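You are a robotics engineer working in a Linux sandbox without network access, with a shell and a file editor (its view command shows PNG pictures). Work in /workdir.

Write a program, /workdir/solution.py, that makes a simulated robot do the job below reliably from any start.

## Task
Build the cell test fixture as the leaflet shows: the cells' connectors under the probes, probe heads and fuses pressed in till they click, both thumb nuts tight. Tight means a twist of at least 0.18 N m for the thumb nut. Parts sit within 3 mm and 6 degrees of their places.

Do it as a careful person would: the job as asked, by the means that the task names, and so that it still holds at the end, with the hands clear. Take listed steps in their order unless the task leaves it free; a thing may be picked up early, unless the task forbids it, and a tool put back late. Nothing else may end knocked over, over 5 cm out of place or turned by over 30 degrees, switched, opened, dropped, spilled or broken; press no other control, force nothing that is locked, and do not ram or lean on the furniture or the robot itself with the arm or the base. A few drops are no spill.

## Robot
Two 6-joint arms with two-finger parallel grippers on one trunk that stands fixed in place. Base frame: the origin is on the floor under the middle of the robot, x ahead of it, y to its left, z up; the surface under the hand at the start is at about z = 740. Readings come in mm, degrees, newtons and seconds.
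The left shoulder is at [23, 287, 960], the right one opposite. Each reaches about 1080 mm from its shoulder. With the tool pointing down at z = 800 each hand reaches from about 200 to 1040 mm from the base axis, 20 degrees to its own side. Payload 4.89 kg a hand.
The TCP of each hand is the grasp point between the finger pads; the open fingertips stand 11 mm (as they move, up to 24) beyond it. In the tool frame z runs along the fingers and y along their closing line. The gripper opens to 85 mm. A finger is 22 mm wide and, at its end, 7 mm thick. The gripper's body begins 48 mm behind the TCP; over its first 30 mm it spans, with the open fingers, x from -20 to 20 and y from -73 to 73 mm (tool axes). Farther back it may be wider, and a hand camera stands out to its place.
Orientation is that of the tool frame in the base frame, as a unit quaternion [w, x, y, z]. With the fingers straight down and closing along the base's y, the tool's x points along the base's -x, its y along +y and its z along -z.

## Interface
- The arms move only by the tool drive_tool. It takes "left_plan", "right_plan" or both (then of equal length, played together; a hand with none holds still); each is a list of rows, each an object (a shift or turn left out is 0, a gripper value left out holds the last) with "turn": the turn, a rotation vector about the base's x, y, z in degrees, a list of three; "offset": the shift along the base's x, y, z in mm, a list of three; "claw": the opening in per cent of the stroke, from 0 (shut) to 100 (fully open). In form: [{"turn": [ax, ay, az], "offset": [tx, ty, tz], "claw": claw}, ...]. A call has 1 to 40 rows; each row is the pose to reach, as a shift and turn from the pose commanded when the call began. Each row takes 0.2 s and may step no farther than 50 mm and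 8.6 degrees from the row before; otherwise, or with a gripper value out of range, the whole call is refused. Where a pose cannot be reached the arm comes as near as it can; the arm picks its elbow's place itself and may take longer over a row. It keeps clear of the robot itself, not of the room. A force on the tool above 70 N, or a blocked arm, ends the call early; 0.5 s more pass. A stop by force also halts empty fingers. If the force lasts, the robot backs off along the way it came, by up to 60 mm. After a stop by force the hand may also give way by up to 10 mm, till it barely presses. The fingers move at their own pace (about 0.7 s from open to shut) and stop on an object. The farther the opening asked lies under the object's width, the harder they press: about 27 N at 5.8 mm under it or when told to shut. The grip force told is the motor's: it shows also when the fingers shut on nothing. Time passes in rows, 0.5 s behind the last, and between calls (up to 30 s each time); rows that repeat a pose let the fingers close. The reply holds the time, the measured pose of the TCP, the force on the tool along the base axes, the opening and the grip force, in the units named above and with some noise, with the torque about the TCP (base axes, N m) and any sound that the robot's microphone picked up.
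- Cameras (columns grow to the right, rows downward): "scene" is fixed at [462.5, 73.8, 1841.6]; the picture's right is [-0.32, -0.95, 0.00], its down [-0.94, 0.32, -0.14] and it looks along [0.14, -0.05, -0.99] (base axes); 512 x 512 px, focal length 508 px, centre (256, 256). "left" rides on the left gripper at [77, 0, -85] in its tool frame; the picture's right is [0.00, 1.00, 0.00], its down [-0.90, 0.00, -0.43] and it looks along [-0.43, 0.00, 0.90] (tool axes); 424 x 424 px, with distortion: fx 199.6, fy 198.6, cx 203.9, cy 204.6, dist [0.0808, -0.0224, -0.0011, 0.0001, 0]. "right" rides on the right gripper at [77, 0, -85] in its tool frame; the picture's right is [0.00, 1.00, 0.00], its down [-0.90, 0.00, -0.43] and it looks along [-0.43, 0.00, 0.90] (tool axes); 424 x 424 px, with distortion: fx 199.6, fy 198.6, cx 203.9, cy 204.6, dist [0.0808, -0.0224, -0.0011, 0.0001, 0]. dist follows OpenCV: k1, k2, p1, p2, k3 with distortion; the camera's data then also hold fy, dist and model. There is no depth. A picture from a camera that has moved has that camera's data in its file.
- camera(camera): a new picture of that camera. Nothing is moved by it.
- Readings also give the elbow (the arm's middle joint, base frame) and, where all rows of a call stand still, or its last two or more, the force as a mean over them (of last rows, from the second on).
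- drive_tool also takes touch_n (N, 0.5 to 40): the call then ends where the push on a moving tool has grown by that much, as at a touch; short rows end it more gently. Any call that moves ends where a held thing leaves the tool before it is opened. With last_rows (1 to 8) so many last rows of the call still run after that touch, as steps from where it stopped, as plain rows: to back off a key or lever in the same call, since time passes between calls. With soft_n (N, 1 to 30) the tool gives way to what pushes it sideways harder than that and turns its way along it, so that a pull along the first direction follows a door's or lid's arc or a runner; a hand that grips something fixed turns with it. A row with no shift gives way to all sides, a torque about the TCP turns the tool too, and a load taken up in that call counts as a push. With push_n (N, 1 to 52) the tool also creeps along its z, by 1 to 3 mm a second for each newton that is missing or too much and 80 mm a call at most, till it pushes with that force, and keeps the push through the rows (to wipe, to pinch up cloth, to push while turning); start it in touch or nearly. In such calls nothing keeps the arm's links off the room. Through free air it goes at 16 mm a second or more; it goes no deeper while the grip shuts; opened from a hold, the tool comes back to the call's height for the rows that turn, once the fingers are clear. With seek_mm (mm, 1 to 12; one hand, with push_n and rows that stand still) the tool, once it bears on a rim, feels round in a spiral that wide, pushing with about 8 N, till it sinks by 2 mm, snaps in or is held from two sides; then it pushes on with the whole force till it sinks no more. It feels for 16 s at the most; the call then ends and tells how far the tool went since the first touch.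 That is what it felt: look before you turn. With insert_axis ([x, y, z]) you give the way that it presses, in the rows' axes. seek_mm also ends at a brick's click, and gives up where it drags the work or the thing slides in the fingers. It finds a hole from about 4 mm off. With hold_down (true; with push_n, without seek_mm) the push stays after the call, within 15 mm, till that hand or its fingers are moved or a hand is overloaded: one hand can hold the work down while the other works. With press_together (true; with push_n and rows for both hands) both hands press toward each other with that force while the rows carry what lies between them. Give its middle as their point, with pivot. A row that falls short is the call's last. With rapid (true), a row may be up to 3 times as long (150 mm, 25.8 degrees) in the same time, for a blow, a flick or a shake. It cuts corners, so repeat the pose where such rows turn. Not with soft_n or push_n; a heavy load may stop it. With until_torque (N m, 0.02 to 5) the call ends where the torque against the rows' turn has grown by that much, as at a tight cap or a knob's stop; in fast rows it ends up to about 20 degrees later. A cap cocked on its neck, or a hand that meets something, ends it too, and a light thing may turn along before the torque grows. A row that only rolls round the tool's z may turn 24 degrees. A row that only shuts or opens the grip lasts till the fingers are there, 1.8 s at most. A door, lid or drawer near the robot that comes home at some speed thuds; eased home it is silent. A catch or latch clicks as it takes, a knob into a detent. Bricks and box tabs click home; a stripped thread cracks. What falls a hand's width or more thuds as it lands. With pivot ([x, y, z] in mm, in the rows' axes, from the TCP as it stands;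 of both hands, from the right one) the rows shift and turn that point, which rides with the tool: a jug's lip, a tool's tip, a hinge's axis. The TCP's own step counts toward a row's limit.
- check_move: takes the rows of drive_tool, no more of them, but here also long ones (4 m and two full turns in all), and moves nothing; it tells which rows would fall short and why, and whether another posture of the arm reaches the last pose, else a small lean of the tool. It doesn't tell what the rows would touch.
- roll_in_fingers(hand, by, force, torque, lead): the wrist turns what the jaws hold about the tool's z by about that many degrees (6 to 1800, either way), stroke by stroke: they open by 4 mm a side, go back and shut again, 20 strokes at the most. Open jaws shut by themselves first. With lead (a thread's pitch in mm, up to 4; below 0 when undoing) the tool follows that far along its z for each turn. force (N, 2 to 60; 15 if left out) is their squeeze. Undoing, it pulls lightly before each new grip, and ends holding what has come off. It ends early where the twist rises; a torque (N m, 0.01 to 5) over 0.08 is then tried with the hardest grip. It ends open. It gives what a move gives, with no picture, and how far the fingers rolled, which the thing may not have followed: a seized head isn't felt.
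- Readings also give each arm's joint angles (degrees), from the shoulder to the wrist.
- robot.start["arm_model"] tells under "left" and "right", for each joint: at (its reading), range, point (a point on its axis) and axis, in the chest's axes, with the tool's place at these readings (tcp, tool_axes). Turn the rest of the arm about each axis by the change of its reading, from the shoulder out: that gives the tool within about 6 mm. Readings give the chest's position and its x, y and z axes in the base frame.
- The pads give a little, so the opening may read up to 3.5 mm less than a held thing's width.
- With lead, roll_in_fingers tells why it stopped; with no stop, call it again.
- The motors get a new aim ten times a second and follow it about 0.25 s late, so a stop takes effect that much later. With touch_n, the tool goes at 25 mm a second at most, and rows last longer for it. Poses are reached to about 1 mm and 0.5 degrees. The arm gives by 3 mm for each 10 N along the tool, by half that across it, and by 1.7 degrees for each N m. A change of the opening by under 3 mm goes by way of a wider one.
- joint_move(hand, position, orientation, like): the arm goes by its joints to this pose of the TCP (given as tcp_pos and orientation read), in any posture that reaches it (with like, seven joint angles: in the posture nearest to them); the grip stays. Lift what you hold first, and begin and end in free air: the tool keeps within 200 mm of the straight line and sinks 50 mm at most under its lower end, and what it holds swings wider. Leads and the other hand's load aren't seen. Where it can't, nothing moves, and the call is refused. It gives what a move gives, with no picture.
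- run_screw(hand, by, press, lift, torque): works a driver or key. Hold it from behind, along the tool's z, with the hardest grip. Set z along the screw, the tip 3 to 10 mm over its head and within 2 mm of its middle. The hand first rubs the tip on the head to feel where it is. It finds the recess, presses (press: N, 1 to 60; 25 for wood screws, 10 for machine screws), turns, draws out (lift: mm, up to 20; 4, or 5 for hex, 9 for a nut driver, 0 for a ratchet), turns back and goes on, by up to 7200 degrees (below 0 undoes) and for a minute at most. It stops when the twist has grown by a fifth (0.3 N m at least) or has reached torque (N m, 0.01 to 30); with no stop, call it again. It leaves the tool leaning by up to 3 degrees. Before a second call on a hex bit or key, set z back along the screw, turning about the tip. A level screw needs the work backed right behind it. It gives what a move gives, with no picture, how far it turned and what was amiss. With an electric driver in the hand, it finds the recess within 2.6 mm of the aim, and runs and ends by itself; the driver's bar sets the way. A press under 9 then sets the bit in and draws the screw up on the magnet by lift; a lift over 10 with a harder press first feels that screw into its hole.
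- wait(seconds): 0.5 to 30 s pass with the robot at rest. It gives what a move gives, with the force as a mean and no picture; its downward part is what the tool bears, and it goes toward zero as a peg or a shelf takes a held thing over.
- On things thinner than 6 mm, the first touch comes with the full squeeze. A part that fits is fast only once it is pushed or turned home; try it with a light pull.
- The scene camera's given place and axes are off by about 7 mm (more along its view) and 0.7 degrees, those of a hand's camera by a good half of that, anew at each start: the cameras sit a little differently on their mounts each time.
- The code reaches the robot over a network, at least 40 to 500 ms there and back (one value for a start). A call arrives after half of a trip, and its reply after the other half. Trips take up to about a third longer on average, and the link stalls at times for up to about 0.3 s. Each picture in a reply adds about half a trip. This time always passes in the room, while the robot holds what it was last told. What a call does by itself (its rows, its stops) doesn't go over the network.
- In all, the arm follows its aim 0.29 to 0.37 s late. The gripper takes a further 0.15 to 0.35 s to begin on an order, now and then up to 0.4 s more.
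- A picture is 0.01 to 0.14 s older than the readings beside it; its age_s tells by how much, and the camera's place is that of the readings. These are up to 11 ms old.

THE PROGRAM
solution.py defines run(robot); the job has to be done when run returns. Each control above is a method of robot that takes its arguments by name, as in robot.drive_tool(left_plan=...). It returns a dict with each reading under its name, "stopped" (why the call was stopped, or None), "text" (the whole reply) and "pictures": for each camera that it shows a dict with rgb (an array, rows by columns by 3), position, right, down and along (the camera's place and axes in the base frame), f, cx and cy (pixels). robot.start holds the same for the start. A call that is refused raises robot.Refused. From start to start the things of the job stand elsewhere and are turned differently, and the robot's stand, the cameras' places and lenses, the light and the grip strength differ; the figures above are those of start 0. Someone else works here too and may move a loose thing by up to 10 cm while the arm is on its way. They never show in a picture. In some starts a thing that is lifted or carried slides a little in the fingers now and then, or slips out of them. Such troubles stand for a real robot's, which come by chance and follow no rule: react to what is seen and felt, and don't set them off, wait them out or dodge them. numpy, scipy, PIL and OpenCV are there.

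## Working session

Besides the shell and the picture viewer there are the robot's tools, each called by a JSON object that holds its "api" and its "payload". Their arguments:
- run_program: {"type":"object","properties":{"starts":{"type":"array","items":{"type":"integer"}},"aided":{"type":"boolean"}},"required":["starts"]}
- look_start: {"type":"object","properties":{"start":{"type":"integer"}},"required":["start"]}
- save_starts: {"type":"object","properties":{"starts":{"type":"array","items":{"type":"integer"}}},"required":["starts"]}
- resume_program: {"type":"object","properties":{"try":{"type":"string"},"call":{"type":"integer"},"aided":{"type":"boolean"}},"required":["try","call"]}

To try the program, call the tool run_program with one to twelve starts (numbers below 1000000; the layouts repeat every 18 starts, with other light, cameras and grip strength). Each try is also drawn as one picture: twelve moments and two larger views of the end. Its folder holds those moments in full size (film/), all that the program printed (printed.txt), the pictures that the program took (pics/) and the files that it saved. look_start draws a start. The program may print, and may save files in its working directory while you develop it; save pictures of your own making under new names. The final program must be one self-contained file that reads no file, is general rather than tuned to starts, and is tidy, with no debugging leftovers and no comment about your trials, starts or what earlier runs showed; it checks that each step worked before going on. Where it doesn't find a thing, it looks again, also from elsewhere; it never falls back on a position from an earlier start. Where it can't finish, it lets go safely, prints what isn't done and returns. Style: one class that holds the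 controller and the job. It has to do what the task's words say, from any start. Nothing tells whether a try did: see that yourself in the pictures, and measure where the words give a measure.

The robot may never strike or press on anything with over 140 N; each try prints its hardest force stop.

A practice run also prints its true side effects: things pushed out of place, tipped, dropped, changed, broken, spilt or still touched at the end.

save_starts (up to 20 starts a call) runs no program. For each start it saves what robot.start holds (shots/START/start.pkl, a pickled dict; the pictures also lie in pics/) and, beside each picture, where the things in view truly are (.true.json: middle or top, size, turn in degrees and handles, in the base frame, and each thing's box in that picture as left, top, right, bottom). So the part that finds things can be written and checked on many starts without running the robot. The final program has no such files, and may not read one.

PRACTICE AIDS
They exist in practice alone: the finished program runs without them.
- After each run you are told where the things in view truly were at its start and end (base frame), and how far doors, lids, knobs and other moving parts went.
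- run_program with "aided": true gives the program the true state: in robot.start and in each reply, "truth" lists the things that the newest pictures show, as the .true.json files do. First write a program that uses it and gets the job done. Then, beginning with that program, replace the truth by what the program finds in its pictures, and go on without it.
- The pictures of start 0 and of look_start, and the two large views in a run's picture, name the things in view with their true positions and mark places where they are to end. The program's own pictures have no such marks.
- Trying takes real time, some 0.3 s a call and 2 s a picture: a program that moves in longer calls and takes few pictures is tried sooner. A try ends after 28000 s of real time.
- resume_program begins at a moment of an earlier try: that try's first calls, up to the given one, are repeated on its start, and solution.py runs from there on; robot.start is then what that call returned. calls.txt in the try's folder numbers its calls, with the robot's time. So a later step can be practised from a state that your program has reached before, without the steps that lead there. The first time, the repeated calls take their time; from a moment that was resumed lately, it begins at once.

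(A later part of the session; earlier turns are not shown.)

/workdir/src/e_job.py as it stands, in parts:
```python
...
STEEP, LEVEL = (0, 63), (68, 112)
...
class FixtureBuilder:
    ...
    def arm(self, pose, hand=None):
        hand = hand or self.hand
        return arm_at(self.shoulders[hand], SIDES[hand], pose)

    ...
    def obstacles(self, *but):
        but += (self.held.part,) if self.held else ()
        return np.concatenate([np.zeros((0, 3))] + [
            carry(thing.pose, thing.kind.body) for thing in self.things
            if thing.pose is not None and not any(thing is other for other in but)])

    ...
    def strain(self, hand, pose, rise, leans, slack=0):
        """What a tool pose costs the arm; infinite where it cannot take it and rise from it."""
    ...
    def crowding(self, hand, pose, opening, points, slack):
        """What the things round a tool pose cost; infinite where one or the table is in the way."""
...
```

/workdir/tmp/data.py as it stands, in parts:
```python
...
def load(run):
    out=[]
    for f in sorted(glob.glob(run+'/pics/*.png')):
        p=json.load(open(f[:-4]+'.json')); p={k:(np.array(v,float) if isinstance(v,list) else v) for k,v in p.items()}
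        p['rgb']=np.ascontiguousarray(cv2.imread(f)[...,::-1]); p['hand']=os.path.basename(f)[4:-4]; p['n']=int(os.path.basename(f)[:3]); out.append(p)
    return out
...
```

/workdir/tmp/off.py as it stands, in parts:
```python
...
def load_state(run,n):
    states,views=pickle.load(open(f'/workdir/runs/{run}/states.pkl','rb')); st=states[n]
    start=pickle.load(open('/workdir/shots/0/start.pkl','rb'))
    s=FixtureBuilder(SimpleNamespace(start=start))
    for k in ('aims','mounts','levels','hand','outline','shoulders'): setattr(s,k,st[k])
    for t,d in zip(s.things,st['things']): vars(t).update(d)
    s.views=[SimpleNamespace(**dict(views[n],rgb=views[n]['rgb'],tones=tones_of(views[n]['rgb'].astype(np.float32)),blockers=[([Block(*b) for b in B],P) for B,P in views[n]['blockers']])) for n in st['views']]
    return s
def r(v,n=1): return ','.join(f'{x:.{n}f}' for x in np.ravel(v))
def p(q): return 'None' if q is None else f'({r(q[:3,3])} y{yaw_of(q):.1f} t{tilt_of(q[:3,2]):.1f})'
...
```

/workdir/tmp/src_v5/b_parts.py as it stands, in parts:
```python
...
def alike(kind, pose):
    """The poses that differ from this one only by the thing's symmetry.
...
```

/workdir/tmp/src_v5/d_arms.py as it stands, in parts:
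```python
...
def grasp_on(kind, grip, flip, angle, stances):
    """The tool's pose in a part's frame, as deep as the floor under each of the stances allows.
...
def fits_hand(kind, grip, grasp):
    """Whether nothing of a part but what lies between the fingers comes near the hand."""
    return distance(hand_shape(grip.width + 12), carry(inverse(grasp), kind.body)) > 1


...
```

{"api": "run_program", "payload": {"starts": [36,38,57,58,41,60,61,44,45,47,50,55], "aided": true}}

```text
start 36: the program ran to its end; ended at 1134 s after 465 calls; force stops 0; side effects: none; picture: runs/023_start36/film.png
truly, at the start (base frame, mm): fixture base middle [605.0, 306.0, 776.0], turned -16.0 degrees; long cell nest middle [676.0, 465.0, 747.0], turned 88.0 degrees; long reference cell middle [827.0, 406.0, 756.0], turned -11.0 degrees; short cell nest middle [558.0, 132.0, 747.0], turned 98.0 degrees; short reference cell middle [811.0, 321.0, 756.0], turned -11.0 degrees; probe bar middle [764.0, 113.0, 749.0], turned 30.0 degrees; spacer sleeve middle [541.0, -158.0, 753.0], turned 35.0 degrees; clamp bush middle [841.0, -232.0, 745.0], turned -94.0 degrees; spacer sleeve middle [540.0, 13.0, 753.0], turned -10.0 degrees; clamp bush middle [791.0, -321.0, 745.0], turned -72.0 degrees; thumb nut middle [562.0, -232.0, 750.0], turned -87.0 degrees; probe head middle [520.0, -30.0, 759.0], turned 38.0 degrees; thumb nut middle [834.0, -180.0, 750.0], turned 47.0 degrees; probe head middle [739.0, -8.0, 759.0], turned 48.0 degrees; red fuse plug middle [698.0, -175.0, 755.0], turned 177.0 degrees; yellow fuse plug middle [681.0, -314.0, 755.0], turned 150.0 degrees
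truly, at the end (base frame, mm): fixture base middle [605.0, 306.0, 776.0], turned -15.0 degrees; long cell nest middle [564.0, 327.0, 765.0], turned 165.0 degrees; long reference cell middle [563.0, 327.0, 769.0], turned 75.0 degrees; short cell nest middle [633.0, 323.0, 765.0], turned 165.0 degrees; short reference cell middle [633.0, 323.0, 769.0], turned 75.0 degrees; probe bar middle [617.0, 347.0, 793.0], turned -15.0 degrees; spacer sleeve middle [703.0, 323.0, 771.0], turned 80.0 degrees; clamp bush middle [529.0, 371.0, 799.0], turned 12.0 degrees; spacer sleeve middle [530.0, 371.0, 771.0], turned 82.0 degrees; clamp bush middle [703.0, 324.0, 799.0], turned -24.0 degrees; thumb nut middle [529.0, 370.0, 814.0], turned -32.0 degrees; probe head middle [650.0, 338.0, 791.0], turned -16.0 degrees; thumb nut middle [703.0, 323.0, 814.0], turned 128.0 degrees; probe head middle [584.0, 356.0, 791.0], turned -15.0 degrees; red fuse plug middle [632.0, 252.0, 776.0], turned 165.0 degrees; yellow fuse plug middle [673.0, 241.0, 776.0], turned 165.0 degrees
The fixture is built.

start 38: the program ran to its end; ended at 1234 s after 524 calls; force stops 0; side effects: none; picture: runs/023_start38/film.png
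truly, at the start (base frame, mm): fixture base middle [715.0, 227.0, 776.0], turned 86.0 degrees; long cell nest middle [726.0, 478.0, 747.0], turned -154.0 degrees; long reference cell middle [870.0, 460.0, 756.0], turned 3.0 degrees; short cell nest middle [993.0, 551.0, 747.0], turned 58.0 degrees; short reference cell middle [875.0, 374.0, 756.0], turned 3.0 degrees; probe bar middle [873.0, 138.0, 749.0], turned -104.0 degrees; spacer sleeve middle [557.0, 183.0, 753.0], turned -109.0 degrees; clamp bush middle [497.0, 54.0, 745.0], turned -144.0 degrees; spacer sleeve middle [600.0, 171.0, 753.0], turned -74.0 degrees; clamp bush middle [884.0, -133.0, 745.0], turned 111.0 degrees; thumb nut middle [836.0, -83.0, 750.0], turned 6.0 degrees; probe head middle [764.0, -142.0, 759.0], turned -67.0 degrees; thumb nut middle [704.0, -270.0, 750.0], turned -59.0 degrees; probe head middle [856.0, -31.0, 759.0], turned 52.0 degrees; red fuse plug middle [660.0, 37.0, 755.0], turned -76.0 degrees; yellow fuse plug middle [612.0, 58.0, 755.0], turned 100.0 degrees
truly, at the end (base frame, mm): fixture base middle [714.0, 227.0, 776.0], turned 86.0 degrees; long cell nest middle [703.0, 183.0, 765.0], turned -93.0 degrees; long reference cell middle [702.0, 183.0, 769.0], turned 176.0 degrees; short cell nest middle [691.0, 251.0, 765.0], turned 87.0 degrees; short reference cell middle [691.0, 251.0, 769.0], turned 177.0 degrees; probe bar middle [673.0, 230.0, 793.0], turned 87.0 degrees; spacer sleeve middle [678.0, 319.0, 771.0], turned -72.0 degrees; clamp bush middle [678.0, 319.0, 799.0], turned 169.0 degrees; thumb nut middle [678.0, 320.0, 814.0], turned 64.0 degrees; probe head middle [675.0, 264.0, 791.0], turned 87.0 degrees; thumb nut middle [667.0, 140.0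, 814.0], turned -29.0 degrees; probe head middle [671.0, 197.0, 791.0], turned 86.0 degrees; red fuse plug middle [761.0, 264.0, 776.0], turned 87.0 degrees; yellow fuse plug middle [764.0, 307.0, 776.0], turned -93.0 degrees
The fixture is built.

start 57: the program ran to its end; ended at 1177 s after 442 calls; force stops 0; side effects: none; picture: runs/023_start57/film.png
truly, at the start (base frame, mm): fixture base middle [653.0, 140.0, 776.0], turned -90.0 degrees; long cell nest middle [595.0, 436.0, 747.0], turned -167.0 degrees; long reference cell middle [768.0, 454.0, 756.0], turned -10.0 degrees; short cell nest middle [471.0, 149.0, 747.0], turned -21.0 degrees; short reference cell middle [753.0, 369.0, 756.0], turned -10.0 degrees; probe bar middle [765.0, 134.0, 749.0], turned -85.0 degrees; spacer sleeve middle [765.0, -163.0, 753.0], turned 71.0 degrees; clamp bush middle [687.0, -50.0, 745.0], turned 170.0 degrees; spacer sleeve middle [722.0, -8.0, 753.0], turned -170.0 degrees; clamp bush middle [918.0, -86.0, 745.0], turned -15.0 degrees; thumb nut middle [738.0, -229.0, 750.0], turned -29.0 degrees; probe head middle [477.0, 44.0, 759.0], turned 11.0 degrees; thumb nut middle [455.0, -166.0, 750.0], turned 160.0 degrees; probe head middle [719.0, -112.0, 759.0], turned -43.0 degrees; red fuse plug middle [645.0, -39.0, 755.0], turned 57.0 degrees; yellow fuse plug middle [580.0, -283.0, 755.0], turned -143.0 degrees
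truly, at the end (base frame, mm): fixture base middle [653.0, 140.0, 776.0], turned -90.0 degrees; long cell nest middle [662.0, 185.0, 765.0], turned 90.0 degrees; long reference cell middle [662.0, 185.0, 769.0], turned 0.0 degrees; short cell nest middle [677.0, 117.0, 765.0], turned -90.0 degrees; short reference cell middle [677.0, 118.0, 769.0], turned 0.0 degrees; probe bar middle [696.0, 139.0, 793.0], turned -90.0 degrees; spacer sleeve middle [695.0, 50.0, 771.0], turned 132.0 degrees; clamp bush middle [695.0, 230.0, 799.0], turned -157.0 degrees; spacer sleeve middle [695.0, 229.0, 771.0], turned -172.0 degrees; thumb nut middle [695.0, 230.0, 814.0], turned 31.0 degrees; probe head middle [696.0, 105.0, 791.0], turned -90.0 degrees; thumb nut middle [695.0, 50.0, 814.0], turned -163.0 degrees; red fuse plug middle [608.0, 100.0, 776.0], turned 89.0 degrees; yellow fuse plug middle [608.0, 58.0, 776.0], turned -90.0 degrees; cell rest middle [760.0, 412.0, 747.0], turned -100.0 degrees
The fixture is built.

start 58: the program ran to its end; ended at 1304 s after 480 calls; force stops 0; side effects: none; picture: runs/023_start58/film.png
truly, at the start (base frame, mm): fixture base middle [703.0, 140.0, 776.0], turned -90.0 degrees; long cell nest middle [625.0, 314.0, 747.0], turned 72.0 degrees; long reference cell middle [763.0, 480.0, 756.0], turned 1.0 degrees; short cell nest middle [644.0, 456.0, 747.0], turned 113.0 degrees; short reference cell middle [765.0, 394.0, 756.0], turned 1.0 degrees; probe bar middle [822.0, 74.0, 749.0], turned -89.0 degrees; spacer sleeve middle [603.0, 21.0, 753.0], turned -148.0 degrees; clamp bush middle [797.0, -275.0, 745.0], turned 64.0 degrees; spacer sleeve middle [544.0, -61.0, 753.0], turned 119.0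 degrees; clamp bush middle [715.0, -190.0, 745.0], turned 164.0 degrees; thumb nut middle [712.0, -56.0, 750.0], turned 74.0 degrees; probe head middle [696.0, -136.0, 759.0], turned -23.0 degrees; thumb nut middle [742.0, -317.0, 750.0], turned 133.0 degrees; probe head middle [582.0, -288.0, 759.0], turned -63.0 degrees; red fuse plug middle [894.0, -117.0, 755.0], turned 73.0 degrees; yellow fuse plug middle [819.0, -251.0, 755.0], turned 115.0 degrees
truly, at the end (base frame, mm): fixture base middle [702.0, 140.0, 776.0], turned -90.0 degrees; long cell nest middle [712.0, 185.0, 765.0], turned 90.0 degrees; long reference cell middle [712.0, 185.0, 769.0], turned 0.0 degrees; short cell nest middle [727.0, 117.0, 765.0], turned 90.0 degrees; short reference cell middle [726.0, 118.0, 769.0], turned 0.0 degrees; probe bar middle [745.0, 140.0, 793.0], turned -90.0 degrees; spacer sleeve middle [745.0, 230.0, 771.0], turned 151.0 degrees; clamp bush middle [745.0, 49.0, 799.0], turned 61.0 degrees; spacer sleeve middle [745.0, 50.0, 771.0], turned 120.0 degrees; clamp bush middle [745.0, 230.0, 799.0], turned 160.0 degrees; thumb nut middle [745.0, 50.0, 814.0], turned 54.0 degrees; probe head middle [745.0, 106.0, 791.0], turned 90.0 degrees; thumb nut middle [745.0, 230.0, 814.0], turned -159.0 degrees; probe head middle [745.0, 174.0, 791.0], turned -90.0 degrees; red fuse plug middle [658.0, 100.0, 776.0], turned 90.0 degrees; yellow fuse plug middle [658.0, 58.0, 776.0], turned -90.0 degrees
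The fixture is built.

start 41: the program ran to its end; ended at 1237 s after 504 calls; force stops 0; side effects: none; picture: runs/023_start41/film.png
truly, at the start (base frame, mm): fixture base middle [782.0, 204.0, 776.0], turned 78.0 degrees; long cell nest middle [815.0, 564.0, 747.0], turned 86.0 degrees; long reference cell middle [946.0, 459.0, 756.0], turned -1.0 degrees; short cell nest middle [782.0, 391.0, 747.0], turned 22.0 degrees; short reference cell middle [944.0, 373.0, 756.0], turned -1.0 degrees; probe bar middle [954.0, 168.0, 749.0], turned -106.0 degrees; spacer sleeve middle [957.0, -110.0, 753.0], turned 1.0 degrees; clamp bush middle [678.0, 18.0, 745.0], turned -39.0 degrees; spacer sleeve middle [611.0, 176.0, 753.0], turned -92.0 degrees; clamp bush middle [860.0, -169.0, 745.0], turned 150.0 degrees; thumb nut middle [667.0, -172.0, 750.0], turned -135.0 degrees; probe head middle [638.0, 79.0, 759.0], turned 103.0 degrees; thumb nut middle [809.0, -44.0, 750.0], turned 70.0 degrees; probe head middle [888.0, 3.0, 759.0], turned -74.0 degrees; red fuse plug middle [811.0, 18.0, 755.0], turned -31.0 degrees; yellow fuse plug middle [731.0, -242.0, 755.0], turned -116.0 degrees
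truly, at the end (base frame, mm): fixture base middle [782.0, 204.0, 776.0], turned 78.0 degrees; long cell nest middle [763.0, 162.0, 765.0], turned 78.0 degrees; long reference cell middle [764.0, 163.0, 769.0], turned 168.0 degrees; short cell nest middle [762.0, 232.0, 765.0], turned 78.0 degrees; short reference cell middle [762.0, 232.0, 769.0], turned 168.0 degrees; probe bar middle [741.0, 213.0, 793.0], turned -102.0 degrees; thumb nut middle [758.0, 301.0, 814.0], turned -114.0 degrees; probe head middle [734.0, 179.0, 791.0], turned -102.0 degrees; thumb nut middle [722.0, 125.0, 814.0], turned 56.0 degrees; probe head middle [748.0, 246.0, 791.0], turned 78.0 degrees; red fuse plug middle [833.0, 234.0, 776.0], turned 78.0 degrees; yellow fuse plug middle [842.0, 275.0, 776.0], turned -102.0 degrees
The fixture is built.

start 60: the program ran to its end; ended at 1078 s after 406 calls; force stops 0; side effects: none; picture: runs/023_start60/film.png
truly, at the start (base frame, mm): fixture base middle [572.0, 33.0, 776.0], turned 92.0 degrees; long cell nest middle [567.0, 316.0, 747.0], turned -4.0 degrees; long reference cell middle [822.0, 298.0, 756.0], turned -3.0 degrees; short cell nest middle [612.0, 199.0, 747.0], turned 6.0 degrees; short reference cell middle [817.0, 212.0, 756.0], turned -3.0 degrees; probe bar middle [840.0, 13.0, 749.0], turned -89.0 degrees; spacer sleeve middle [651.0, -149.0, 753.0], turned 142.0 degrees; clamp bush middle [800.0, -340.0, 745.0], turned -166.0 degrees; spacer sleeve middle [776.0, -256.0, 753.0], turned 165.0 degrees; clamp bush middle [794.0, -155.0, 745.0], turned -139.0 degrees; thumb nut middle [764.0, -447.0, 750.0], turned 144.0 degrees; probe head middle [775.0, 56.0, 759.0], turned -129.0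 degrees; thumb nut middle [754.0, -104.0, 750.0], turned 8.0 degrees; probe head middle [689.0, 29.0, 759.0], turned -25.0 degrees; red fuse plug middle [832.0, -392.0, 755.0], turned -166.0 degrees; yellow fuse plug middle [579.0, -135.0, 755.0], turned 10.0 degrees
truly, at the end (base frame, mm): fixture base middle [572.0, 33.0, 776.0], turned 92.0 degrees; long cell nest middle [564.0, -12.0, 765.0], turned -88.0 degrees; long reference cell middle [563.0, -12.0, 769.0], turned -178.0 degrees; short cell nest middle [547.0, 55.0, 765.0], turned 92.0 degrees; short reference cell middle [547.0, 55.0, 769.0], turned -179.0 degrees; probe bar middle [530.0, 32.0, 793.0], turned -88.0 degrees; spacer sleeve middle [533.0, -58.0, 771.0], turned 144.0 degrees; clamp bush middle [527.0, 122.0, 799.0], turned -104.0 degrees; spacer sleeve middle [527.0, 122.0, 771.0], turned -170.0 degrees; clamp bush middle [532.0, -58.0, 799.0], turned -80.0 degrees; thumb nut middle [527.0, 122.0, 814.0], turned -174.0 degrees; probe head middle [531.0, -2.0, 791.0], turned -88.0 degrees; thumb nut middle [532.0, -58.0, 814.0], turned 18.0 degrees; probe head middle [529.0, 66.0, 791.0], turned 92.0 degrees; red fuse plug middle [615.0, 75.0, 776.0], turned -88.0 degrees; yellow fuse plug middle [614.0, 117.0, 776.0], turned 92.0 degrees
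The fixture is built.

start 61: the program ran to its end; ended at 1389 s after 512 calls; force stops 0; side effects: none; picture: runs/023_start61/film.png
truly, at the start (base frame, mm): fixture base middle [564.0, 70.0, 776.0], turned -178.0 degrees; long cell nest middle [631.0, 402.0, 747.0], turned -149.0 degrees; long reference cell middle [758.0, 349.0, 756.0], turned -3.0 degrees; short cell nest middle [469.0, 227.0, 747.0], turned -165.0 degrees; short reference cell middle [754.0, 264.0, 756.0], turned -3.0 degrees; probe bar middle [755.0, -53.0, 749.0], turned -97.0 degrees; spacer sleeve middle [757.0, 84.0, 753.0], turned -19.0 degrees; clamp bush middle [655.0, -178.0, 745.0], turned 115.0 degrees; spacer sleeve middle [681.0, -91.0, 753.0], turned 118.0 degrees; clamp bush middle [935.0, -298.0, 745.0], turned 62.0 degrees; thumb nut middle [825.0, -287.0, 750.0], turned 15.0 degrees; probe head middle [791.0, -417.0, 759.0], turned -126.0 degrees; thumb nut middle [681.0, -38.0, 750.0], turned -160.0 degrees; probe head middle [748.0, -203.0, 759.0], turned -157.0 degrees; red fuse plug middle [700.0, 45.0, 755.0], turned -72.0 degrees; yellow fuse plug middle [737.0, -366.0, 755.0], turned 66.0 degrees
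truly, at the end (base frame, mm): fixture base middle [563.0, 70.0, 776.0], turned -177.0 degrees; long cell nest middle [609.0, 62.0, 765.0], turned -177.0 degrees; long reference cell middle [609.0, 63.0, 769.0], turned -88.0 degrees; short cell nest middle [542.0, 44.0, 765.0], turned -177.0 degrees; short reference cell middle [541.0, 45.0, 769.0], turned -87.0 degrees; probe bar middle [566.0, 27.0, 793.0], turned 2.0 degrees; clamp bush middle [475.0, 24.0, 799.0], turned 145.0 degrees; thumb nut middle [475.0, 24.0, 814.0], turned 57.0 degrees; probe head middle [532.0, 26.0, 791.0], turned -178.0 degrees; thumb nut middle [655.0, 31.0, 814.0], turned 152.0 degrees; probe head middle [600.0, 29.0, 791.0], turned -178.0 degrees; red fuse plug middle [522.0, 113.0, 776.0], turned 2.0 degrees; yellow fuse plug middle [480.0, 111.0, 776.0], turned 2.0 degrees; parts holder middle [600.0, -235.0, 753.0], turned -90.0 degrees
The fixture is built.

start 44: the program ran to its end; ended at 1051 s after 417 calls; force stops 0; side effects: none; picture: runs/023_start44/film.png
truly, at the start (base frame, mm): fixture base middle [689.0, -43.0, 776.0], turned -175.0 degrees; long cell nest middle [628.0, 129.0, 747.0], turned 88.0 degrees; long reference cell middle [822.0, 320.0, 756.0], turned 10.0 degrees; short cell nest middle [654.0, 217.0, 747.0], turned -19.0 degrees; short reference cell middle [836.0, 235.0, 756.0], turned 10.0 degrees; probe bar middle [853.0, 14.0, 749.0], turned 80.0 degrees; spacer sleeve middle [675.0, -514.0, 753.0], turned -19.0 degrees; clamp bush middle [775.0, -171.0, 745.0], turned -32.0 degrees; spacer sleeve middle [561.0, -282.0, 753.0], turned 141.0 degrees; clamp bush middle [988.0, -277.0, 745.0], turned -124.0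 degrees; thumb nut middle [479.0, -339.0, 750.0], turned -56.0 degrees; probe head middle [764.0, -376.0, 759.0], turned 111.0 degrees; thumb nut middle [788.0, -266.0, 750.0], turned 102.0 degrees; probe head middle [583.0, -228.0, 759.0], turned 18.0 degrees; red fuse plug middle [855.0, -348.0, 755.0], turned 118.0 degrees; yellow fuse plug middle [723.0, -198.0, 755.0], turned 93.0 degrees
truly, at the end (base frame, mm): fixture base middle [689.0, -43.0, 776.0], turned -175.0 degrees; long cell nest middle [735.0, -49.0, 765.0], turned 5.0 degrees; long reference cell middle [735.0, -48.0, 769.0], turned -85.0 degrees; short cell nest middle [669.0, -69.0, 765.0], turned -175.0 degrees; short reference cell middle [668.0, -69.0, 769.0], turned -85.0 degrees; probe bar middle [693.0, -85.0, 793.0], turned -175.0 degrees; spacer sleeve middle [782.0, -78.0, 771.0], turned 16.0 degrees; clamp bush middle [603.0, -93.0, 799.0], turned -25.0 degrees; spacer sleeve middle [604.0, -93.0, 771.0], turned -153.0 degrees; clamp bush middle [782.0, -77.0, 799.0], turned -152.0 degrees; thumb nut middle [782.0, -77.0, 814.0], turned -50.0 degrees; probe head middle [659.0, -88.0, 791.0], turned -175.0 degrees; thumb nut middle [603.0, -93.0, 814.0], turned 109.0 degrees; probe head middle [727.0, -82.0, 791.0], turned 5.0 degrees; red fuse plug middle [646.0, -2.0, 776.0], turned -175.0 degrees; yellow fuse plug middle [604.0, -5.0, 776.0], turned 5.0 degrees
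The fixture is built.

start 45: the program ran to its end; ended at 1175 s after 418 calls; force stops 0; side effects: none; picture: runs/023_start45/film.png
truly, at the start (base frame, mm): fixture base middle [628.0, 246.0, 776.0], turned -168.0 degrees; long cell nest middle [899.0, 547.0, 747.0], turned -93.0 degrees; long reference cell middle [864.0, 433.0, 756.0], turned -1.0 degrees; short cell nest middle [568.0, 394.0, 747.0], turned -77.0 degrees; short reference cell middle [863.0, 347.0, 756.0], turned -1.0 degrees; probe bar middle [866.0, 180.0, 749.0], turned -115.0 degrees; spacer sleeve middle [710.0, 50.0, 753.0], turned -129.0 degrees; clamp bush middle [552.0, -20.0, 745.0], turned -91.0 degrees; spacer sleeve middle [811.0, -108.0, 753.0], turned 139.0 degrees; clamp bush middle [916.0, 34.0, 745.0], turned 67.0 degrees; thumb nut middle [759.0, 109.0, 750.0], turned 29.0 degrees; probe head middle [755.0, -247.0, 759.0], turned 87.0 degrees; thumb nut middle [826.0, -159.0, 750.0], turned 61.0 degrees; probe head middle [745.0, -306.0, 759.0], turned 21.0 degrees; red fuse plug middle [899.0, -51.0, 755.0], turned -126.0 degrees; yellow fuse plug middle [751.0, -50.0, 755.0], turned 0.0 degrees
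truly, at the end (base frame, mm): fixture base middle [628.0, 246.0, 776.0], turned -168.0 degrees; long cell nest middle [674.0, 246.0, 765.0], turned -168.0 degrees; long reference cell middle [675.0, 246.0, 769.0], turned -78.0 degrees; short cell nest middle [612.0, 217.0, 765.0], turned -168.0 degrees; short reference cell middle [611.0, 218.0, 769.0], turned -78.0 degrees; probe bar middle [638.0, 204.0, 793.0], turned -168.0 degrees; clamp bush middle [726.0, 223.0, 799.0], turned 79.0 degrees; thumb nut middle [725.0, 223.0, 814.0], turned 15.0 degrees; probe head middle [671.0, 212.0, 791.0], turned 12.0 degrees; thumb nut middle [549.0, 185.0, 814.0], turned 109.0 degrees; probe head middle [605.0, 197.0, 791.0], turned 13.0 degrees; red fuse plug middle [580.0, 281.0, 776.0], turned -168.0 degrees; yellow fuse plug middle [539.0, 272.0, 776.0], turned 13.0 degrees
The fixture is built.

start 47: the program ran to its end; ended at 1071 s after 412 calls; force stops 0; side effects: none; picture: runs/023_start47/film.png
truly, at the start (base frame, mm): fixture base middle [652.0, 40.0, 776.0], turned -90.0 degrees; long cell nest middle [585.0, 452.0, 747.0], turned -131.0 degrees; long reference cell middle [725.0, 382.0, 756.0], turned 9.0 degrees; short cell nest middle [503.0, 189.0, 747.0], turned 23.0 degrees; short reference cell middle [738.0, 297.0, 756.0], turned 9.0 degrees; probe bar middle [800.0, 34.0, 749.0], turned -107.0 degrees; spacer sleeve middle [672.0, -361.0, 753.0], turned 140.0 degrees; clamp bush middle [791.0, -214.0, 745.0], turned -104.0 degrees; spacer sleeve middle [843.0, -307.0, 753.0], turned 63.0 degrees; clamp bush middle [799.0, -172.0, 745.0], turned -173.0 degrees; thumb nut middle [500.0, -46.0, 750.0], turned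 75.0 degrees; probe head middle [467.0, 94.0, 759.0], turned 144.0 degrees; thumb nut middle [491.0, -206.0, 750.0], turned 94.0 degrees; probe head middle [596.0, -386.0, 759.0], turned -79.0 degrees; red fuse plug middle [540.0, -341.0, 755.0], turned 96.0 degrees; yellow fuse plug middle [670.0, -219.0, 755.0], turned 52.0 degrees
truly, at the end (base frame, mm): fixture base middle [653.0, 40.0, 776.0], turned -90.0 degrees; long cell nest middle [663.0, 85.0, 765.0], turned -90.0 degrees; long reference cell middle [662.0, 85.0, 769.0], turned 0.0 degrees; short cell nest middle [678.0, 17.0, 765.0], turned 90.0 degrees; short reference cell middle [677.0, 17.0, 769.0], turned 0.0 degrees; probe bar middle [695.0, 41.0, 793.0], turned -90.0 degrees; clamp bush middle [696.0, 130.0, 799.0], turned -82.0 degrees; spacer sleeve middle [696.0, -50.0, 771.0], turned 97.0 degrees; clamp bush middle [695.0, -50.0, 799.0], turned 155.0 degrees; thumb nut middle [695.0, 130.0, 814.0], turned 81.0 degrees; probe head middle [695.0, 7.0, 791.0], turned -90.0 degrees; thumb nut middle [695.0, -50.0, 814.0], turned 131.0 degrees; probe head middle [696.0, 75.0, 791.0], turned 90.0 degrees; red fuse plug middle [609.0, 0.0, 776.0], turned 91.0 degrees; yellow fuse plug middle [608.0, -42.0, 776.0], turned 91.0 degrees; parts holder middle [600.0, -235.0, 753.0], turned -90.0 degrees
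The fixture is built.

start 50: the program ran to its end; ended at 1159 s after 456 calls; force stops 0; side effects: none; picture: runs/023_start50/film.png
truly, at the start (base frame, mm): fixture base middle [802.0, 40.0, 776.0], turned -90.0 degrees; long cell nest middle [678.0, 351.0, 747.0], turned -167.0 degrees; long reference cell middle [912.0, 365.0, 756.0], turned -13.0 degrees; short cell nest middle [778.0, 229.0, 747.0], turned -169.0 degrees; short reference cell middle [892.0, 281.0, 756.0], turned -13.0 degrees; probe bar middle [958.0, 11.0, 749.0], turned -74.0 degrees; spacer sleeve middle [623.0, 47.0, 753.0], turned 34.0 degrees; clamp bush middle [876.0, -126.0, 745.0], turned 143.0 degrees; spacer sleeve middle [631.0, -2.0, 753.0], turned 120.0 degrees; clamp bush middle [801.0, -137.0, 745.0], turned -79.0 degrees; thumb nut middle [904.0, -379.0, 750.0], turned -54.0 degrees; probe head middle [909.0, -314.0, 759.0], turned -29.0 degrees; thumb nut middle [682.0, 11.0, 750.0], turned -52.0 degrees; probe head middle [1045.0, -306.0, 759.0], turned 119.0 degrees; red fuse plug middle [682.0, -346.0, 755.0], turned -167.0 degrees; yellow fuse plug middle [1004.0, -253.0, 755.0], turned 61.0 degrees
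truly, at the end (base frame, mm): fixture base middle [802.0, 40.0, 776.0], turned -90.0 degrees; long cell nest middle [812.0, 85.0, 765.0], turned -90.0 degrees; long reference cell middle [812.0, 84.0, 769.0], turned 0.0 degrees; short cell nest middle [827.0, 17.0, 765.0], turned -90.0 degrees; short reference cell middle [827.0, 17.0, 769.0], turned 0.0 degrees; probe bar middle [845.0, 40.0, 793.0], turned -90.0 degrees; spacer sleeve middle [845.0, 130.0, 771.0], turned 6.0 degrees; clamp bush middle [845.0, 129.0, 799.0], turned 111.0 degrees; spacer sleeve middle [845.0, -50.0, 771.0], turned 97.0 degrees; clamp bush middle [845.0, -50.0, 799.0], turned -48.0 degrees; thumb nut middle [845.0, -50.0, 814.0], turned -14.0 degrees; probe head middle [845.0, 6.0, 791.0], turned 90.0 degrees; thumb nut middle [845.0, 130.0, 814.0], turned -43.0 degrees; probe head middle [845.0, 74.0, 791.0], turned 90.0 degrees; red fuse plug middle [758.0, 0.0, 776.0], turned -90.0 degrees; yellow fuse plug middle [758.0, -42.0, 776.0], turned 90.0 degrees
The fixture is built.

start 55: the program ran to its end; ended at 1386 s after 311 calls; force stops 0; side effects: none; picture: runs/023_start55/film.png
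truly, at the start (base frame, mm): fixture base middle [651.0, 126.0, 776.0], turned 80.0 degrees; long cell nest middle [1048.0, 385.0, 747.0], turned 22.0 degrees; long reference cell middle [884.0, 433.0, 756.0], turned 4.0 degrees; short cell nest middle [625.0, 347.0, 747.0], turned -76.0 degrees; short reference cell middle [890.0, 347.0, 756.0], turned 4.0 degrees; probe bar middle [884.0, 100.0, 749.0], turned -86.0 degrees; spacer sleeve middle [895.0, -66.0, 753.0], turned -75.0 degrees; clamp bush middle [620.0, -244.0, 745.0], turned -21.0 degrees; spacer sleeve middle [736.0, -43.0, 753.0], turned 119.0 degrees; clamp bush middle [841.0, -204.0, 745.0], turned 124.0 degrees; thumb nut middle [967.0, -299.0, 750.0], turned 77.0 degrees; probe head middle [845.0, -100.0, 759.0], turned -71.0 degrees; thumb nut middle [659.0, -338.0, 750.0], turned 22.0 degrees; probe head middle [789.0, 49.0, 759.0], turned -121.0 degrees; red fuse plug middle [971.0, -171.0, 755.0], turned 55.0 degrees; yellow fuse plug middle [677.0, -228.0, 755.0], turned 61.0 degrees
truly, at the end (base frame, mm): fixture base middle [651.0, 126.0, 776.0], turned 80.0 degrees; long cell nest middle [1093.0, 375.0, 747.0], turned 18.0 degrees; long reference cell middle [884.0, 433.0, 756.0], turned 4.0 degrees; short cell nest middle [625.0, 347.0, 747.0], turned -76.0 degrees; short reference cell middle [890.0, 347.0, 756.0], turned 4.0 degrees; probe bar middle [884.0, 100.0, 749.0], turned -86.0 degrees; spacer sleeve middle [895.0, -66.0, 753.0], turned -75.0 degrees; clamp bush middle [620.0, -244.0, 745.0], turned -21.0 degrees; spacer sleeve middle [736.0, -43.0, 753.0], turned 119.0 degrees; clamp bush middle [841.0, -204.0, 745.0], turned 124.0 degrees; thumb nut middle [967.0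, -299.0, 750.0], turned 77.0 degrees; probe head middle [845.0, -100.0, 759.0], turned -71.0 degrees; thumb nut middle [659.0, -338.0, 750.0], turned 22.0 degrees; probe head middle [789.0, 49.0, 759.0], turned -121.0 degrees; red fuse plug middle [971.0, -171.0, 755.0], turned 55.0 degrees; yellow fuse plug middle [677.0, -228.0, 755.0], turned 61.0 degrees
Not fitted: long nest, short nest, long cell, short cell, sleeve, sleeve, bar, probe head, probe head, bush, bush, thumb nut, thumb nut, red fuse, yellow fuse.
```

```bash
cd /workdir && python3 tmp/judge.py '023_*' | cut -c1-150; for d in runs/023_*; do [ $d = runs/023_start55 ] && continue; echo "-- $d $(grep END $d/log.txt) seeks $(grep -c seek_mm $d/log.txt)"; grep -nE '^!!|SLID|LOCATE|HANDOVER|DRAG|SETDOWN|Error|pop|crack' $d/log.txt | grep -v 'is built' | cut -c1-130; done; echo; grep -nE '^!!|LOCATE|PLAN|DRAG|fit long nest' runs/023_start55/log.txt | cut -c1-170 | head -40
```

```text
023_start36 ok  long ne -0.0,0.2 z0 y0 t0 | short n 0.0,-0.8 z0 y0 t0 | long ce -1.0,-0.1 z0 y0 t0 | short c 0.0,-0.8 z0 y0 t0 | bar 1.0,0.2 z0 y0 t0
023_start38 ok  long ne 0.3,-1.6 z0 y1 t0 | short n -0.3,0.1 z0 y1 t0 | long ce 0.3,-0.6 z0 y0 t0 | short c -0.3,0.1 z0 y1 t0 | bar 0.1,-1.4 z0 y1 t0
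023_start41 ok  long ne -0.0,0.4 z0 y0 t0 | short n 0.6,0.9 z0 y0 t0 | long ce 1.2,-0.4 z0 y0 t0 | short c 0.6,0.9 z0 y0 t0 | bar 0.3,-0.5 z0 y0 t0 | 
023_start44 ok  long ne -0.3,0.5 z0 y0 t0 | short n -0.4,-0.3 z0 y0 t0 | long ce -0.4,-0.5 z0 y0 t0 | short c 0.6,-0.4 z0 y0 t0 | bar -0.3,-0.3 z0 y0 
023_start45 ok  long ne 0.0,0.1 z0 y0 t0 | short n -0.9,0.5 z0 y0 t0 | long ce -1.0,0.3 z0 y0 t0 | short c -0.1,-0.6 z0 y0 t0 | bar -1.0,0.7 z0 y0 t0
023_start47 ok  long ne 0.0,0.5 z0 y0 t0 | short n 0.4,0.5 z0 y0 t0 | long ce 0.0,-0.5 z0 y0 t0 | short c 0.4,-0.5 z0 y0 t0 | bar -1.0,-0.5 z0 y0 t0
023_start50 ok  long ne -0.0,0.5 z0 y0 t0 | short n 0.4,0.5 z0 y0 t0 | long ce 1.0,0.5 z0 y0 t0 | short c 0.4,0.5 z0 y0 t0 | bar 0.0,0.5 z0 y0 t0
023_start55 BAD **long ne 367.0,-401.5 z-18 y-62 t0 | **short n 190.5,39.5 z-18 y24 t0 | **long ce 387.8,-185.7 z-13 y-166 t0 | **short c 236.5,-221.5
023_start57 ok  long ne 0.0,-0.5 z0 y0 t0 | short n 0.4,-0.5 z0 y0 t0 | long ce 0.0,-0.5 z0 y0 t0 | short c -0.6,-0.5 z0 y0 t0 | bar 1.0,0.5 z0 y0 t0
023_start58 ok  long ne 0.0,0.5 z0 y0 t0 | short n 0.4,0.5 z0 y0 t0 | long ce 0.0,0.5 z0 y0 t0 | short c -0.6,-0.5 z0 y0 t0 | bar 0.0,0.5 z0 y0 t0
023_start60 ok  long ne 0.3,0.1 z0 y0 t0 | short n 0.3,-0.3 z0 y0 t0 | long ce 0.3,1.1 z0 y0 t0 | short c 0.3,-0.3 z0 y-1 t0 | bar 0.5,-0.5 z0 y0 t0
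023_start61 ok  long ne -0.5,0.9 z0 y0 t0 | short n -0.3,0.4 z0 y0 t0 | long ce -0.6,-0.1 z0 y-1 t0 | short c 0.7,-0.7 z0 y0 t0 | bar -0.7,0.6 z0 y-1 
-- runs/023_start36 END calls 464 cpu 109 seeks 3
309:  SLID -0.0,-0.0,2.4 0.0,-0.0,-0.0 err -0.3,0.3,0.2 yaw 0.4 tilt 0
310:!! probe head: it has slid in the fingers
-- runs/023_start38 END calls 523 cpu 149 seeks 1
89:!! long nest: it is not quite where it was
125:!! short nest: it is not quite where it was
171:  SLID -0.0,0.0,2.3 -0.0,-1.1,-0.1 err 0.3,-0.4,0.6 yaw 0.6 tilt 1
172:!! long cell: it has slid in the fingers
316:!! sleeve: it slipped out of the fingers
324:  LOCATE True (555.8,177.4,740.7 y-77.0 t0.0) err -0.2,0.4,0.7 yaw 0.0 tilt 0
-- runs/023_start41 END calls 503 cpu 132 seeks 0
-- runs/023_start44 END calls 416 cpu 110 seeks 1
293:  SLID -0.0,0.1,4.1 -0.0,0.0,0.0 err 0.4,-0.1,-1.1 yaw 0.0 tilt 0
294:!! probe head: it has slid in the fingers
-- runs/023_start45 END calls 417 cpu 108 seeks 1
-- runs/023_start47 END calls 411 cpu 109 seeks 0
-- runs/023_start50 END calls 455 cpu 117 seeks 1
89:!! long nest: it is not quite where it was
-- runs/023_start57 END calls 441 cpu 112 seeks 2
-- runs/023_start58 END calls 479 cpu 132 seeks 0
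295:!! probe head: it is not where it was
303:  LOCATE True (761.7,-131.9,745.9 y-4.3 t71.1) err -0.5,-0.7,1.0 yaw -5.3 tilt 71
-- runs/023_start60 END calls 405 cpu 119 seeks 1
95:!! long nest: it slipped out of the fingers
103:  LOCATE True (564.4,-12.1,758.3 y91.6 t0.0) err -0.6,-0.1,0.5 yaw -0.4 tilt 0
-- runs/023_start61 END calls 511 cpu 192 seeks 2
121:!! short nest: it slipped out of the fingers
129:  LOCATE True (472.0,228.2,740.3 y16.0 t0.0) err -0.0,0.2,0.5 yaw -0.0 tilt 0
143:!! short nest: it slipped out of the fingers
151:  LOCATE True (523.3,96.0,771.2 y-175.1 t20.7) err 0.4,0.4,1.0 yaw -0.1 tilt 21
192:!! long cell: it slipped out of the fingers
201:  LOCATE True (593.9,67.0,772.1 y-79.1 t0.0) err -0.1,0.0,0.6 yaw -0.1 tilt 0
365:  SLID -0.0,0.1,2.2 0.0,0.0,0.0 err -0.2,0.1,1.2 yaw 0.1 tilt 0
366:!! probe head: it has slid in the fingers
402:  SLID 0.0,-0.1,3.4 0.0,0.0,-0.0 err 0.1,-0.1,0.4 yaw 0.2 tilt 1
403:!! probe head: it has slid in the fingers
500:!! thumb nut: it slipped out of the fingers
508:  LOCATE True (824.7,-285.7,740.1 y-156.1 t0.0) err -0.3,0.3,-0.1 yaw 0.0 tilt 0

79:  PLAN none
80:  DRAG 258 left (1010.1,334.6,767.5 y149.0 t155.0) [18.95911708 35.22146902  0.        ] 17s
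84:    fit long nest v68 (1047.8,385.1,740.3 y21.8 t0.0) sup 0.80 d -1.0,1.0,0.3 rot -1.8,1.2,-4.6 err -0.2,0.1,0.5 yaw -0.2 tilt 0
90:!! long nest: no hand could take it where it lay
100:  LOCATE True (1056.6,396.1,740.5 y-158.9 t0.0) err -0.4,0.1,0.7 yaw 0.1 tilt 0
101:  PLAN none
102:  DRAG 261 left (998.0,402.5,767.2 y169.7 t155.0) [39.52334124 -6.15674401  0.        ] 21s
105:    fit long nest v85 (1055.7,395.8,740.3 y-159.0 t0.0) sup 0.72 d 0.8,-0.4,-0.3 rot 0.1,-0.0,0.2 err -1.3,-0.2,0.5 yaw -0.0 tilt 0
107:    fit long nest v85 (1055.8,395.9,740.3 y-158.9 t0.0) sup 0.72 d 1.5,0.3,-0.4 rot 0.0,-0.0,0.1 err -1.2,-0.1,0.5 yaw 0.1 tilt 0
113:!! long nest: no hand could take it where it lay
122:  LOCATE True (1066.3,394.9,740.5 y21.1 t0.0) err 0.3,-0.1,0.7 yaw 0.1 tilt 0
123:  PLAN none
124:  DRAG 263 left (1004.4,435.6,767.4 y-126.1 t155.0) [ 31.12022568 -25.13029156   0.        ] 16s
126:    fit long nest v100 (1065.9,394.9,740.4 y20.9 t0.0) sup 0.80 d 0.1,0.3,-0.0 rot 0.1,0.0,0.2 err -0.1,-0.1,0.6 yaw -0.1 tilt 0
133:!! long nest: no hand could take it where it lay
143:  LOCATE True (1091.1,374.5,740.5 y-161.9 t0.0) err -0.9,-0.5,0.7 yaw 0.1 tilt 0
144:  PLAN none
145:  DRAG 296 left (1028.2,400.4,767.5 y-29.4 t155.0) [ 35.68320299 -18.07509404   0.        ] 3s
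147:    fit long nest v117 (1091.1,375.0,740.6 y-161.8 t0.0) sup 0.88 d -0.1,-0.5,-0.1 rot 0.0,-0.0,-0.0 err -0.9,-0.0,0.8 yaw 0.2 tilt 0
153:!! long nest: no hand could take it where it lay
165:  LOCATE True (1092.6,374.2,740.5 y18.1 t0.0) err -0.4,-0.8,0.7 yaw 0.1 tilt 0
166:  PLAN none
167:  DRAG inf None None None 2s
168:!! long nest: no hand could take it where it lay
176:  LOCATE True (1092.7,374.3,740.0 y18.1 t0.0) err -0.3,-0.7,0.2 yaw 0.1 tilt 0
177:  PLAN none
178:  DRAG inf None None None 2s
179:!! long nest: no hand could take it where it lay
187:  LOCATE True (1092.5,374.4,740.5 y18.1 t0.0) err -0.5,-0.6,0.7 yaw 0.1 tilt 0
188:  PLAN none
189:  DRAG inf None None None 2s
190:!! long nest: no hand could take it where it lay
198:  LOCATE True (1092.7,374.2,740.5 y18.1 t0.0) err -0.3,-0.8,0.7 yaw 0.1 tilt 0
199:  PLAN none
200:  DRAG inf None None None 2s
201:!! long nest: no hand could take it where it lay
209:  LOCATE True (1092.3,374.5,740.7 y18.1 t0.0) err -0.7,-0.5,0.9 yaw 0.1 tilt 0
210:  PLAN none
211:  DRAG inf None None None 2s
212:!! long nest: no hand could take it where it lay
```

```bash
cd /workdir && grep -nE 'CAL|PLAN' runs/017_start1/log.txt | head -4 | cut -c1-170; sed -n '/== long nest/,+12p' runs/017_start1/log.txt | head -16 | cut -c1-170; grep -nE 'CAL|search long nest' runs/023_start55/log.txt | head -4| cut -c1-170; cat > tmp/t1.py <<'EOF'
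exec(open('/workdir/tmp/off.py').read())
for run in ('017_start1','023_start55'):
    states,_=pickle.load(open(f'/workdir/runs/{run}/states.pkl','rb')); n=min(states); s=load_state(run,n)
    part=s.parts[0]; print(run,n,p(part.pose),{h:r(v) for h,v in s.shoulders.items()},s.levels)
    for t in s.things[:4]: print('  ',t.kind.name,p(t.pose))
    pts=s.obstacles(part); kind=part.kind
    for grip in kind.grips:
        for src in alike(kind,part.pose):
            out=[]
            for angle in range(-60,70,10):
                g=grasp_on(kind,grip,0,angle,[src,part.seat]); T=src@g
                out.append(f'{angle}:{s.arm(T,"left").spare:.0f}/{s.strain("left",T,50,STEEP):.0f}/{s.crowding("left",T,grip.width+14,pts,0):.0f}/{int(fits_hand(kind,grip,g))}')
            print(tuple(round(x,1) for x in grip),' '.join(o for o in out if 'inf/' not in o.split('/',1)[1][:4]))
EOF
python3 tmp/t1.py; sed -n 280,304p runs/023_start58/log.txt | cut -c1-170
```

```text
44:  CAL right level 740.40 mount -0.89,-1.96,1.55,0.06,0.15,0.10
59:  CAL left level 740.00 mount 2.19,-1.37,-5.69,-0.25,-0.08,-0.31
71:  PLAN left (0, 48.5, 4.5, 37.6, 1.5) open 14 lean 50/50 from (1043.1,381.2,740.0 y-157.7 t0.0) 1s
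97:  PLAN left (0, 48.5, 4.5, 0, 1.5) open 14 lean 0/0 from (532.5,-82.5,740.0 y111.9 t0.0) 0s
== long nest at #64 t=158.6 cpu 29
  PLAN left (0, 48.5, 4.5, 37.6, 1.5) open 14 lean 50/50 from (1043.1,381.2,740.0 y-157.7 t0.0) 1s
  #65 l driv n13 374.0,300.0,-0.1  -> 1024.7,431.4,907.9 F 0.0,-0.5,-0.4 T -0.06,-0.01,-0.02 w 85.3 0.2 
  #66 l driv n4 -0.4,-1.5,-98.6  -> 1023.5,428.5,810.4 F -0.4,-0.2,-0.7 T -0.01,-0.03,-0.02 w 85.3 0.0 
  #67 l driv n2 claw74  -> 1023.6,428.6,810.5 F -0.5,0.0,-0.3 T -0.02,0.03,0.00 w 62.9 0.1 
    fit long nest v68 (1048.2,385.4,740.1 y-158.2 t0.0) sup 0.98 d -1.2,-6.3,-1.6 rot -0.3,-0.0,0.3 err 0.2,0.4,0.3 yaw -0.2 tilt 0
  #69 l driv n2 -0.8,20.0,-32.6  -> 1023.8,448.5,776.7 F 0.1,0.1,0.7 T 0.03,0.00,0.01 w 62.9 0.1 
    fit long nest v70 (1048.1,385.5,740.0 y-158.1 t0.0) sup 0.89 d -0.1,0.0,0.0 rot 0.1,-0.0,-0.1 err 0.1,0.5,0.2 yaw -0.1 tilt 0
  #71 l driv n2 5.5,-15.1,-13.2 {'touch_n': 6} -> 1028.7,435.4,765.0 F -0.3,0.1,-0.1 T -0.02,-0.02,0.01 w 62.9 0.1 
  #72 l driv n2 0.4,-1.7,-0.7 {'touch_n': 6} -> 1029.2,433.0,764.3 F 0.5,0.0,-0.4 T 0.00,-0.01,-0.03 w 62.9 0.0 
  #73 l driv n2 -0.0,-0.2,-1.1 {'touch_n': 6} -> 1028.9,431.8,764.3 F -1.2,0.1,-0.3 T -0.02,0.01,0.04 w 62.9 0.0 
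  #74 l driv n2 claw0  -> 1029.1,432.0,764.6 F 0.0,1.3,-0.7 T -0.01,-0.02,-0.02 w 48.7 29.2 
    GRIP long nest v75 (1048.0,385.4,739.9 y-158.0 t0.3) sup 0.87 d -0.0,-0.2,0.1 rot 0.0,0.1,-0.3 err -0.0,0.4,0.1 yaw 0.0 tilt 0
== long nest at #86 t=205.1 cpu 36
  PLAN left (0, 48.5, 4.5, 0, 1.5) open 14 lean 0/0 from (532.5,-82.5,740.0 y111.9 t0.0) 0s
  #87 l driv n2 0.3,0.5,33.3  -> 599.9,-52.6,815.6 F -0.4,-0.4,-0.7 T -0.01,0.02,0.02 w 57.1 0.0 
42:  CAL right level 740.10 mount 1.64,0.72,-6.26,0.07,0.39,-0.06
61:  CAL left level 740.00 mount 0.86,0.77,1.90,0.12,0.02,-0.00
63:    search long nest span 640 0.54 (1046.5,384.7,740.0 y16.7 t0.0)
98:    search long nest span 170 0.88 (1057.1,394.7,740.0 y20.1 t0.0)
017_start1 64 (1043.1,381.2,740.0 y22.3 t0.0) {'left': '60.0,419.8,959.8', 'right': '60.0,-420.2,959.8'} {'left': np.float64(740.0), 'right': np.float64(740.4000000000001)}
   base (651.4,125.6,740.0 y79.6 t0.0)
   leaflet (988.0,97.1,740.0 y-2.1 t0.0)
   parts holder (749.9,-185.3,740.4 y-90.3 t0.0)
   cell rest (886.7,390.5,740.0 y95.9 t0.0)
(0, 48.5, 4.5, 0, 1.5, 0) 
(0, 48.5, 4.5, 0, 1.5, 0) 
(0, 48.5, 4.5, 37.6, 1.5, 12.5) 
(0, 48.5, 4.5, 37.6, 1.5, 12.5) 50:2/59/2/1 60:4/69/2/1
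(0, 48.5, 4.5, -37.6, 1.5, 12.5) -60:4/69/inf/1 -50:2/59/inf/1
(0, 48.5, 4.5, -37.6, 1.5, 12.5) 
(0, 48.5, 4.5, 0, 5.0, 10) 
(0, 48.5, 4.5, 0, 5.0, 10) 
(0, 48.5, 4.5, 37.6, 5.0, 22.5) 
(0, 48.5, 4.5, 37.6, 5.0, 22.5) 50:3/59/2/1 60:6/68/2/1
(0, 48.5, 4.5, -37.6, 5.0, 22.5) -60:6/68/inf/1 -50:3/59/inf/1
(0, 48.5, 4.5, -37.6, 5.0, 22.5) 
023_start55 64 (1046.5,384.7,740.0 y16.7 t0.0) {'left': '60.0,419.9,959.9', 'right': '60.0,-420.1,959.9'} {'left': np.float64(740.0), 'right': np.float64(740.1)}
   base (651.4,125.6,740.0 y79.8 t0.0)
   leaflet (988.0,97.1,740.0 y-2.1 t0.0)
   parts holder (749.9,-185.4,740.1 y-90.0 t0.0)
   cell rest (886.7,390.5,740.0 y95.9 t0.0)
(0, 48.5, 4.5, 0, 1.5, 0) 
(0, 48.5, 4.5, 0, 1.5, 0) 
(0, 48.5, 4.5, 37.6, 1.5, 12.5) 
(0, 48.5, 4.5, 37.6, 1.5, 12.5) 
(0, 48.5, 4.5, -37.6, 1.5, 12.5) 
(0, 48.5, 4.5, -37.6, 1.5, 12.5) 
(0, 48.5, 4.5, 0, 5.0, 10) 
(0, 48.5, 4.5, 0, 5.0, 10) 
(0, 48.5, 4.5, 37.6, 5.0, 22.5) 
(0, 48.5, 4.5, 37.6, 5.0, 22.5) 
(0, 48.5, 4.5, -37.6, 5.0, 22.5) 
(0, 48.5, 4.5, -37.6, 5.0, 22.5) 
  LEFT 0.2
  #226 l driv n2 claw42  -> 745.1,139.8,809.3 F -0.3,-0.4,-0.5 T -0.04,0.03,0.00 w 35.0 0.1 
  #227 l driv n2 -0.0,0.0,31.4  -> 743.7,138.4,838.1 F 0.6,0.0,-0.2 T 0.01,-0.01,0.02 w 35.7 0.0 
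    fit bar v228 (745.2,139.6,783.7 y-90.4 t0.0) sup 0.99 d 0.2,0.1,0.3 rot 0.0,-0.0,0.1 err 0.2,-0.4,-0.6 yaw -0.4 tilt 0
== probe head at #228 t=472.0 cpu 77
  PLAN left (90, 19.8, 29.6, 0, 23.3) open 14 lean 0/0 from (695.1,-136.3,740.1 y-17.6 t0.0) 1s
  #229 l driv n2 -0.7,-0.7,7.3  -> 743.4,138.4,845.7 F 0.0,-0.5,0.1 T 0.02,0.01,0.02 w 35.7 0.1 
  #230 l driv n2 -0.1,0.0,24.8  -> 744.6,139.0,871.2 F 0.2,-1.1,-0.1 T -0.01,0.00,0.01 w 35.7 0.0 
  #231 l driv n11 -48.9,-275.0,-0.2  -> 693.8,-134.7,870.6 F -0.6,-0.6,-0.3 T -0.02,-0.01,-0.02 w 35.7 0.1 
  #232 l driv n3 0.7,-0.8,-52.8  -> 694.8,-136.5,819.5 F 0.1,0.6,0.5 T 0.00,0.02,0.04 w 35.3 0.0 
    fit probe head v233 (688.0,-139.3,740.1 y-16.4 t0.0) sup 0.06 d 5.9,-5.0,0.0 rot -0.0,0.0,-1.2 err -92.0,-8.3,7.9 yaw -17.4 tilt 71
    search probe head span 20 0.16 (714.6,-116.8,740.1 y5.3 t0.0)
    fit probe head v233 (718.1,-115.6,740.1 y6.5 t0.0) sup 0.05 d -2.9,2.2,0.0 rot -0.0,0.0,-1.3 err -61.9,15.4,7.9 yaw 5.5 tilt 71
    search probe head span 130 0.29 (699.6,-63.8,740.1 y22.4 t0.0)
    fit probe head v233 (700.4,-64.0,740.1 y23.7 t0.0) sup 0.35 d -0.9,0.1,0.0 rot -0.0,0.0,-1.3 err -79.6,67.0,7.9 yaw 22.7 tilt 71
!! probe head: it is not where it was
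== probe head at #233 t=481.2 cpu 80
  #234 l driv n2 claw100  -> 694.9,-136.6,819.6 F 0.1,0.2,0.0 T -0.01,-0.02,-0.01 w 85.1 0.1 
  #235 l driv n19 0.1,0.2,21.4  -> 697.4,-136.8,839.0 F -0.1,0.4,-0.6 T 0.00,-0.01,0.01 w 85.1 0.1 
  #237 l driv n18 -1.1,0.3,0.6  -> 694.4,-136.7,839.5 F 0.1,0.1,-0.2 T 0.02,-0.01,0.01 w 85.1 0.1 
  #239 l driv n17 0.4,0.2,0.3  -> 695.6,-135.5,840.1 F -0.3,0.0,0.4 T 0.01,-0.01,0.01 w 85.1 0.0 
    search probe head span 170 0.68 (781.6,-128.8,740.1 y177.0 t0.0)
    recognise 12s sup 0.78
  LOCATE True (761.7,-131.9,745.9 y-4.3 t71.1) err -0.5,-0.7,1.0 yaw -5.3 tilt 71
  PLAN right (90, 19.8, 29.6, 0, 23.3) open 14 lean 50/21 from (761.7,-131.9,745.9 y-4.3 t71.1) 3s
```

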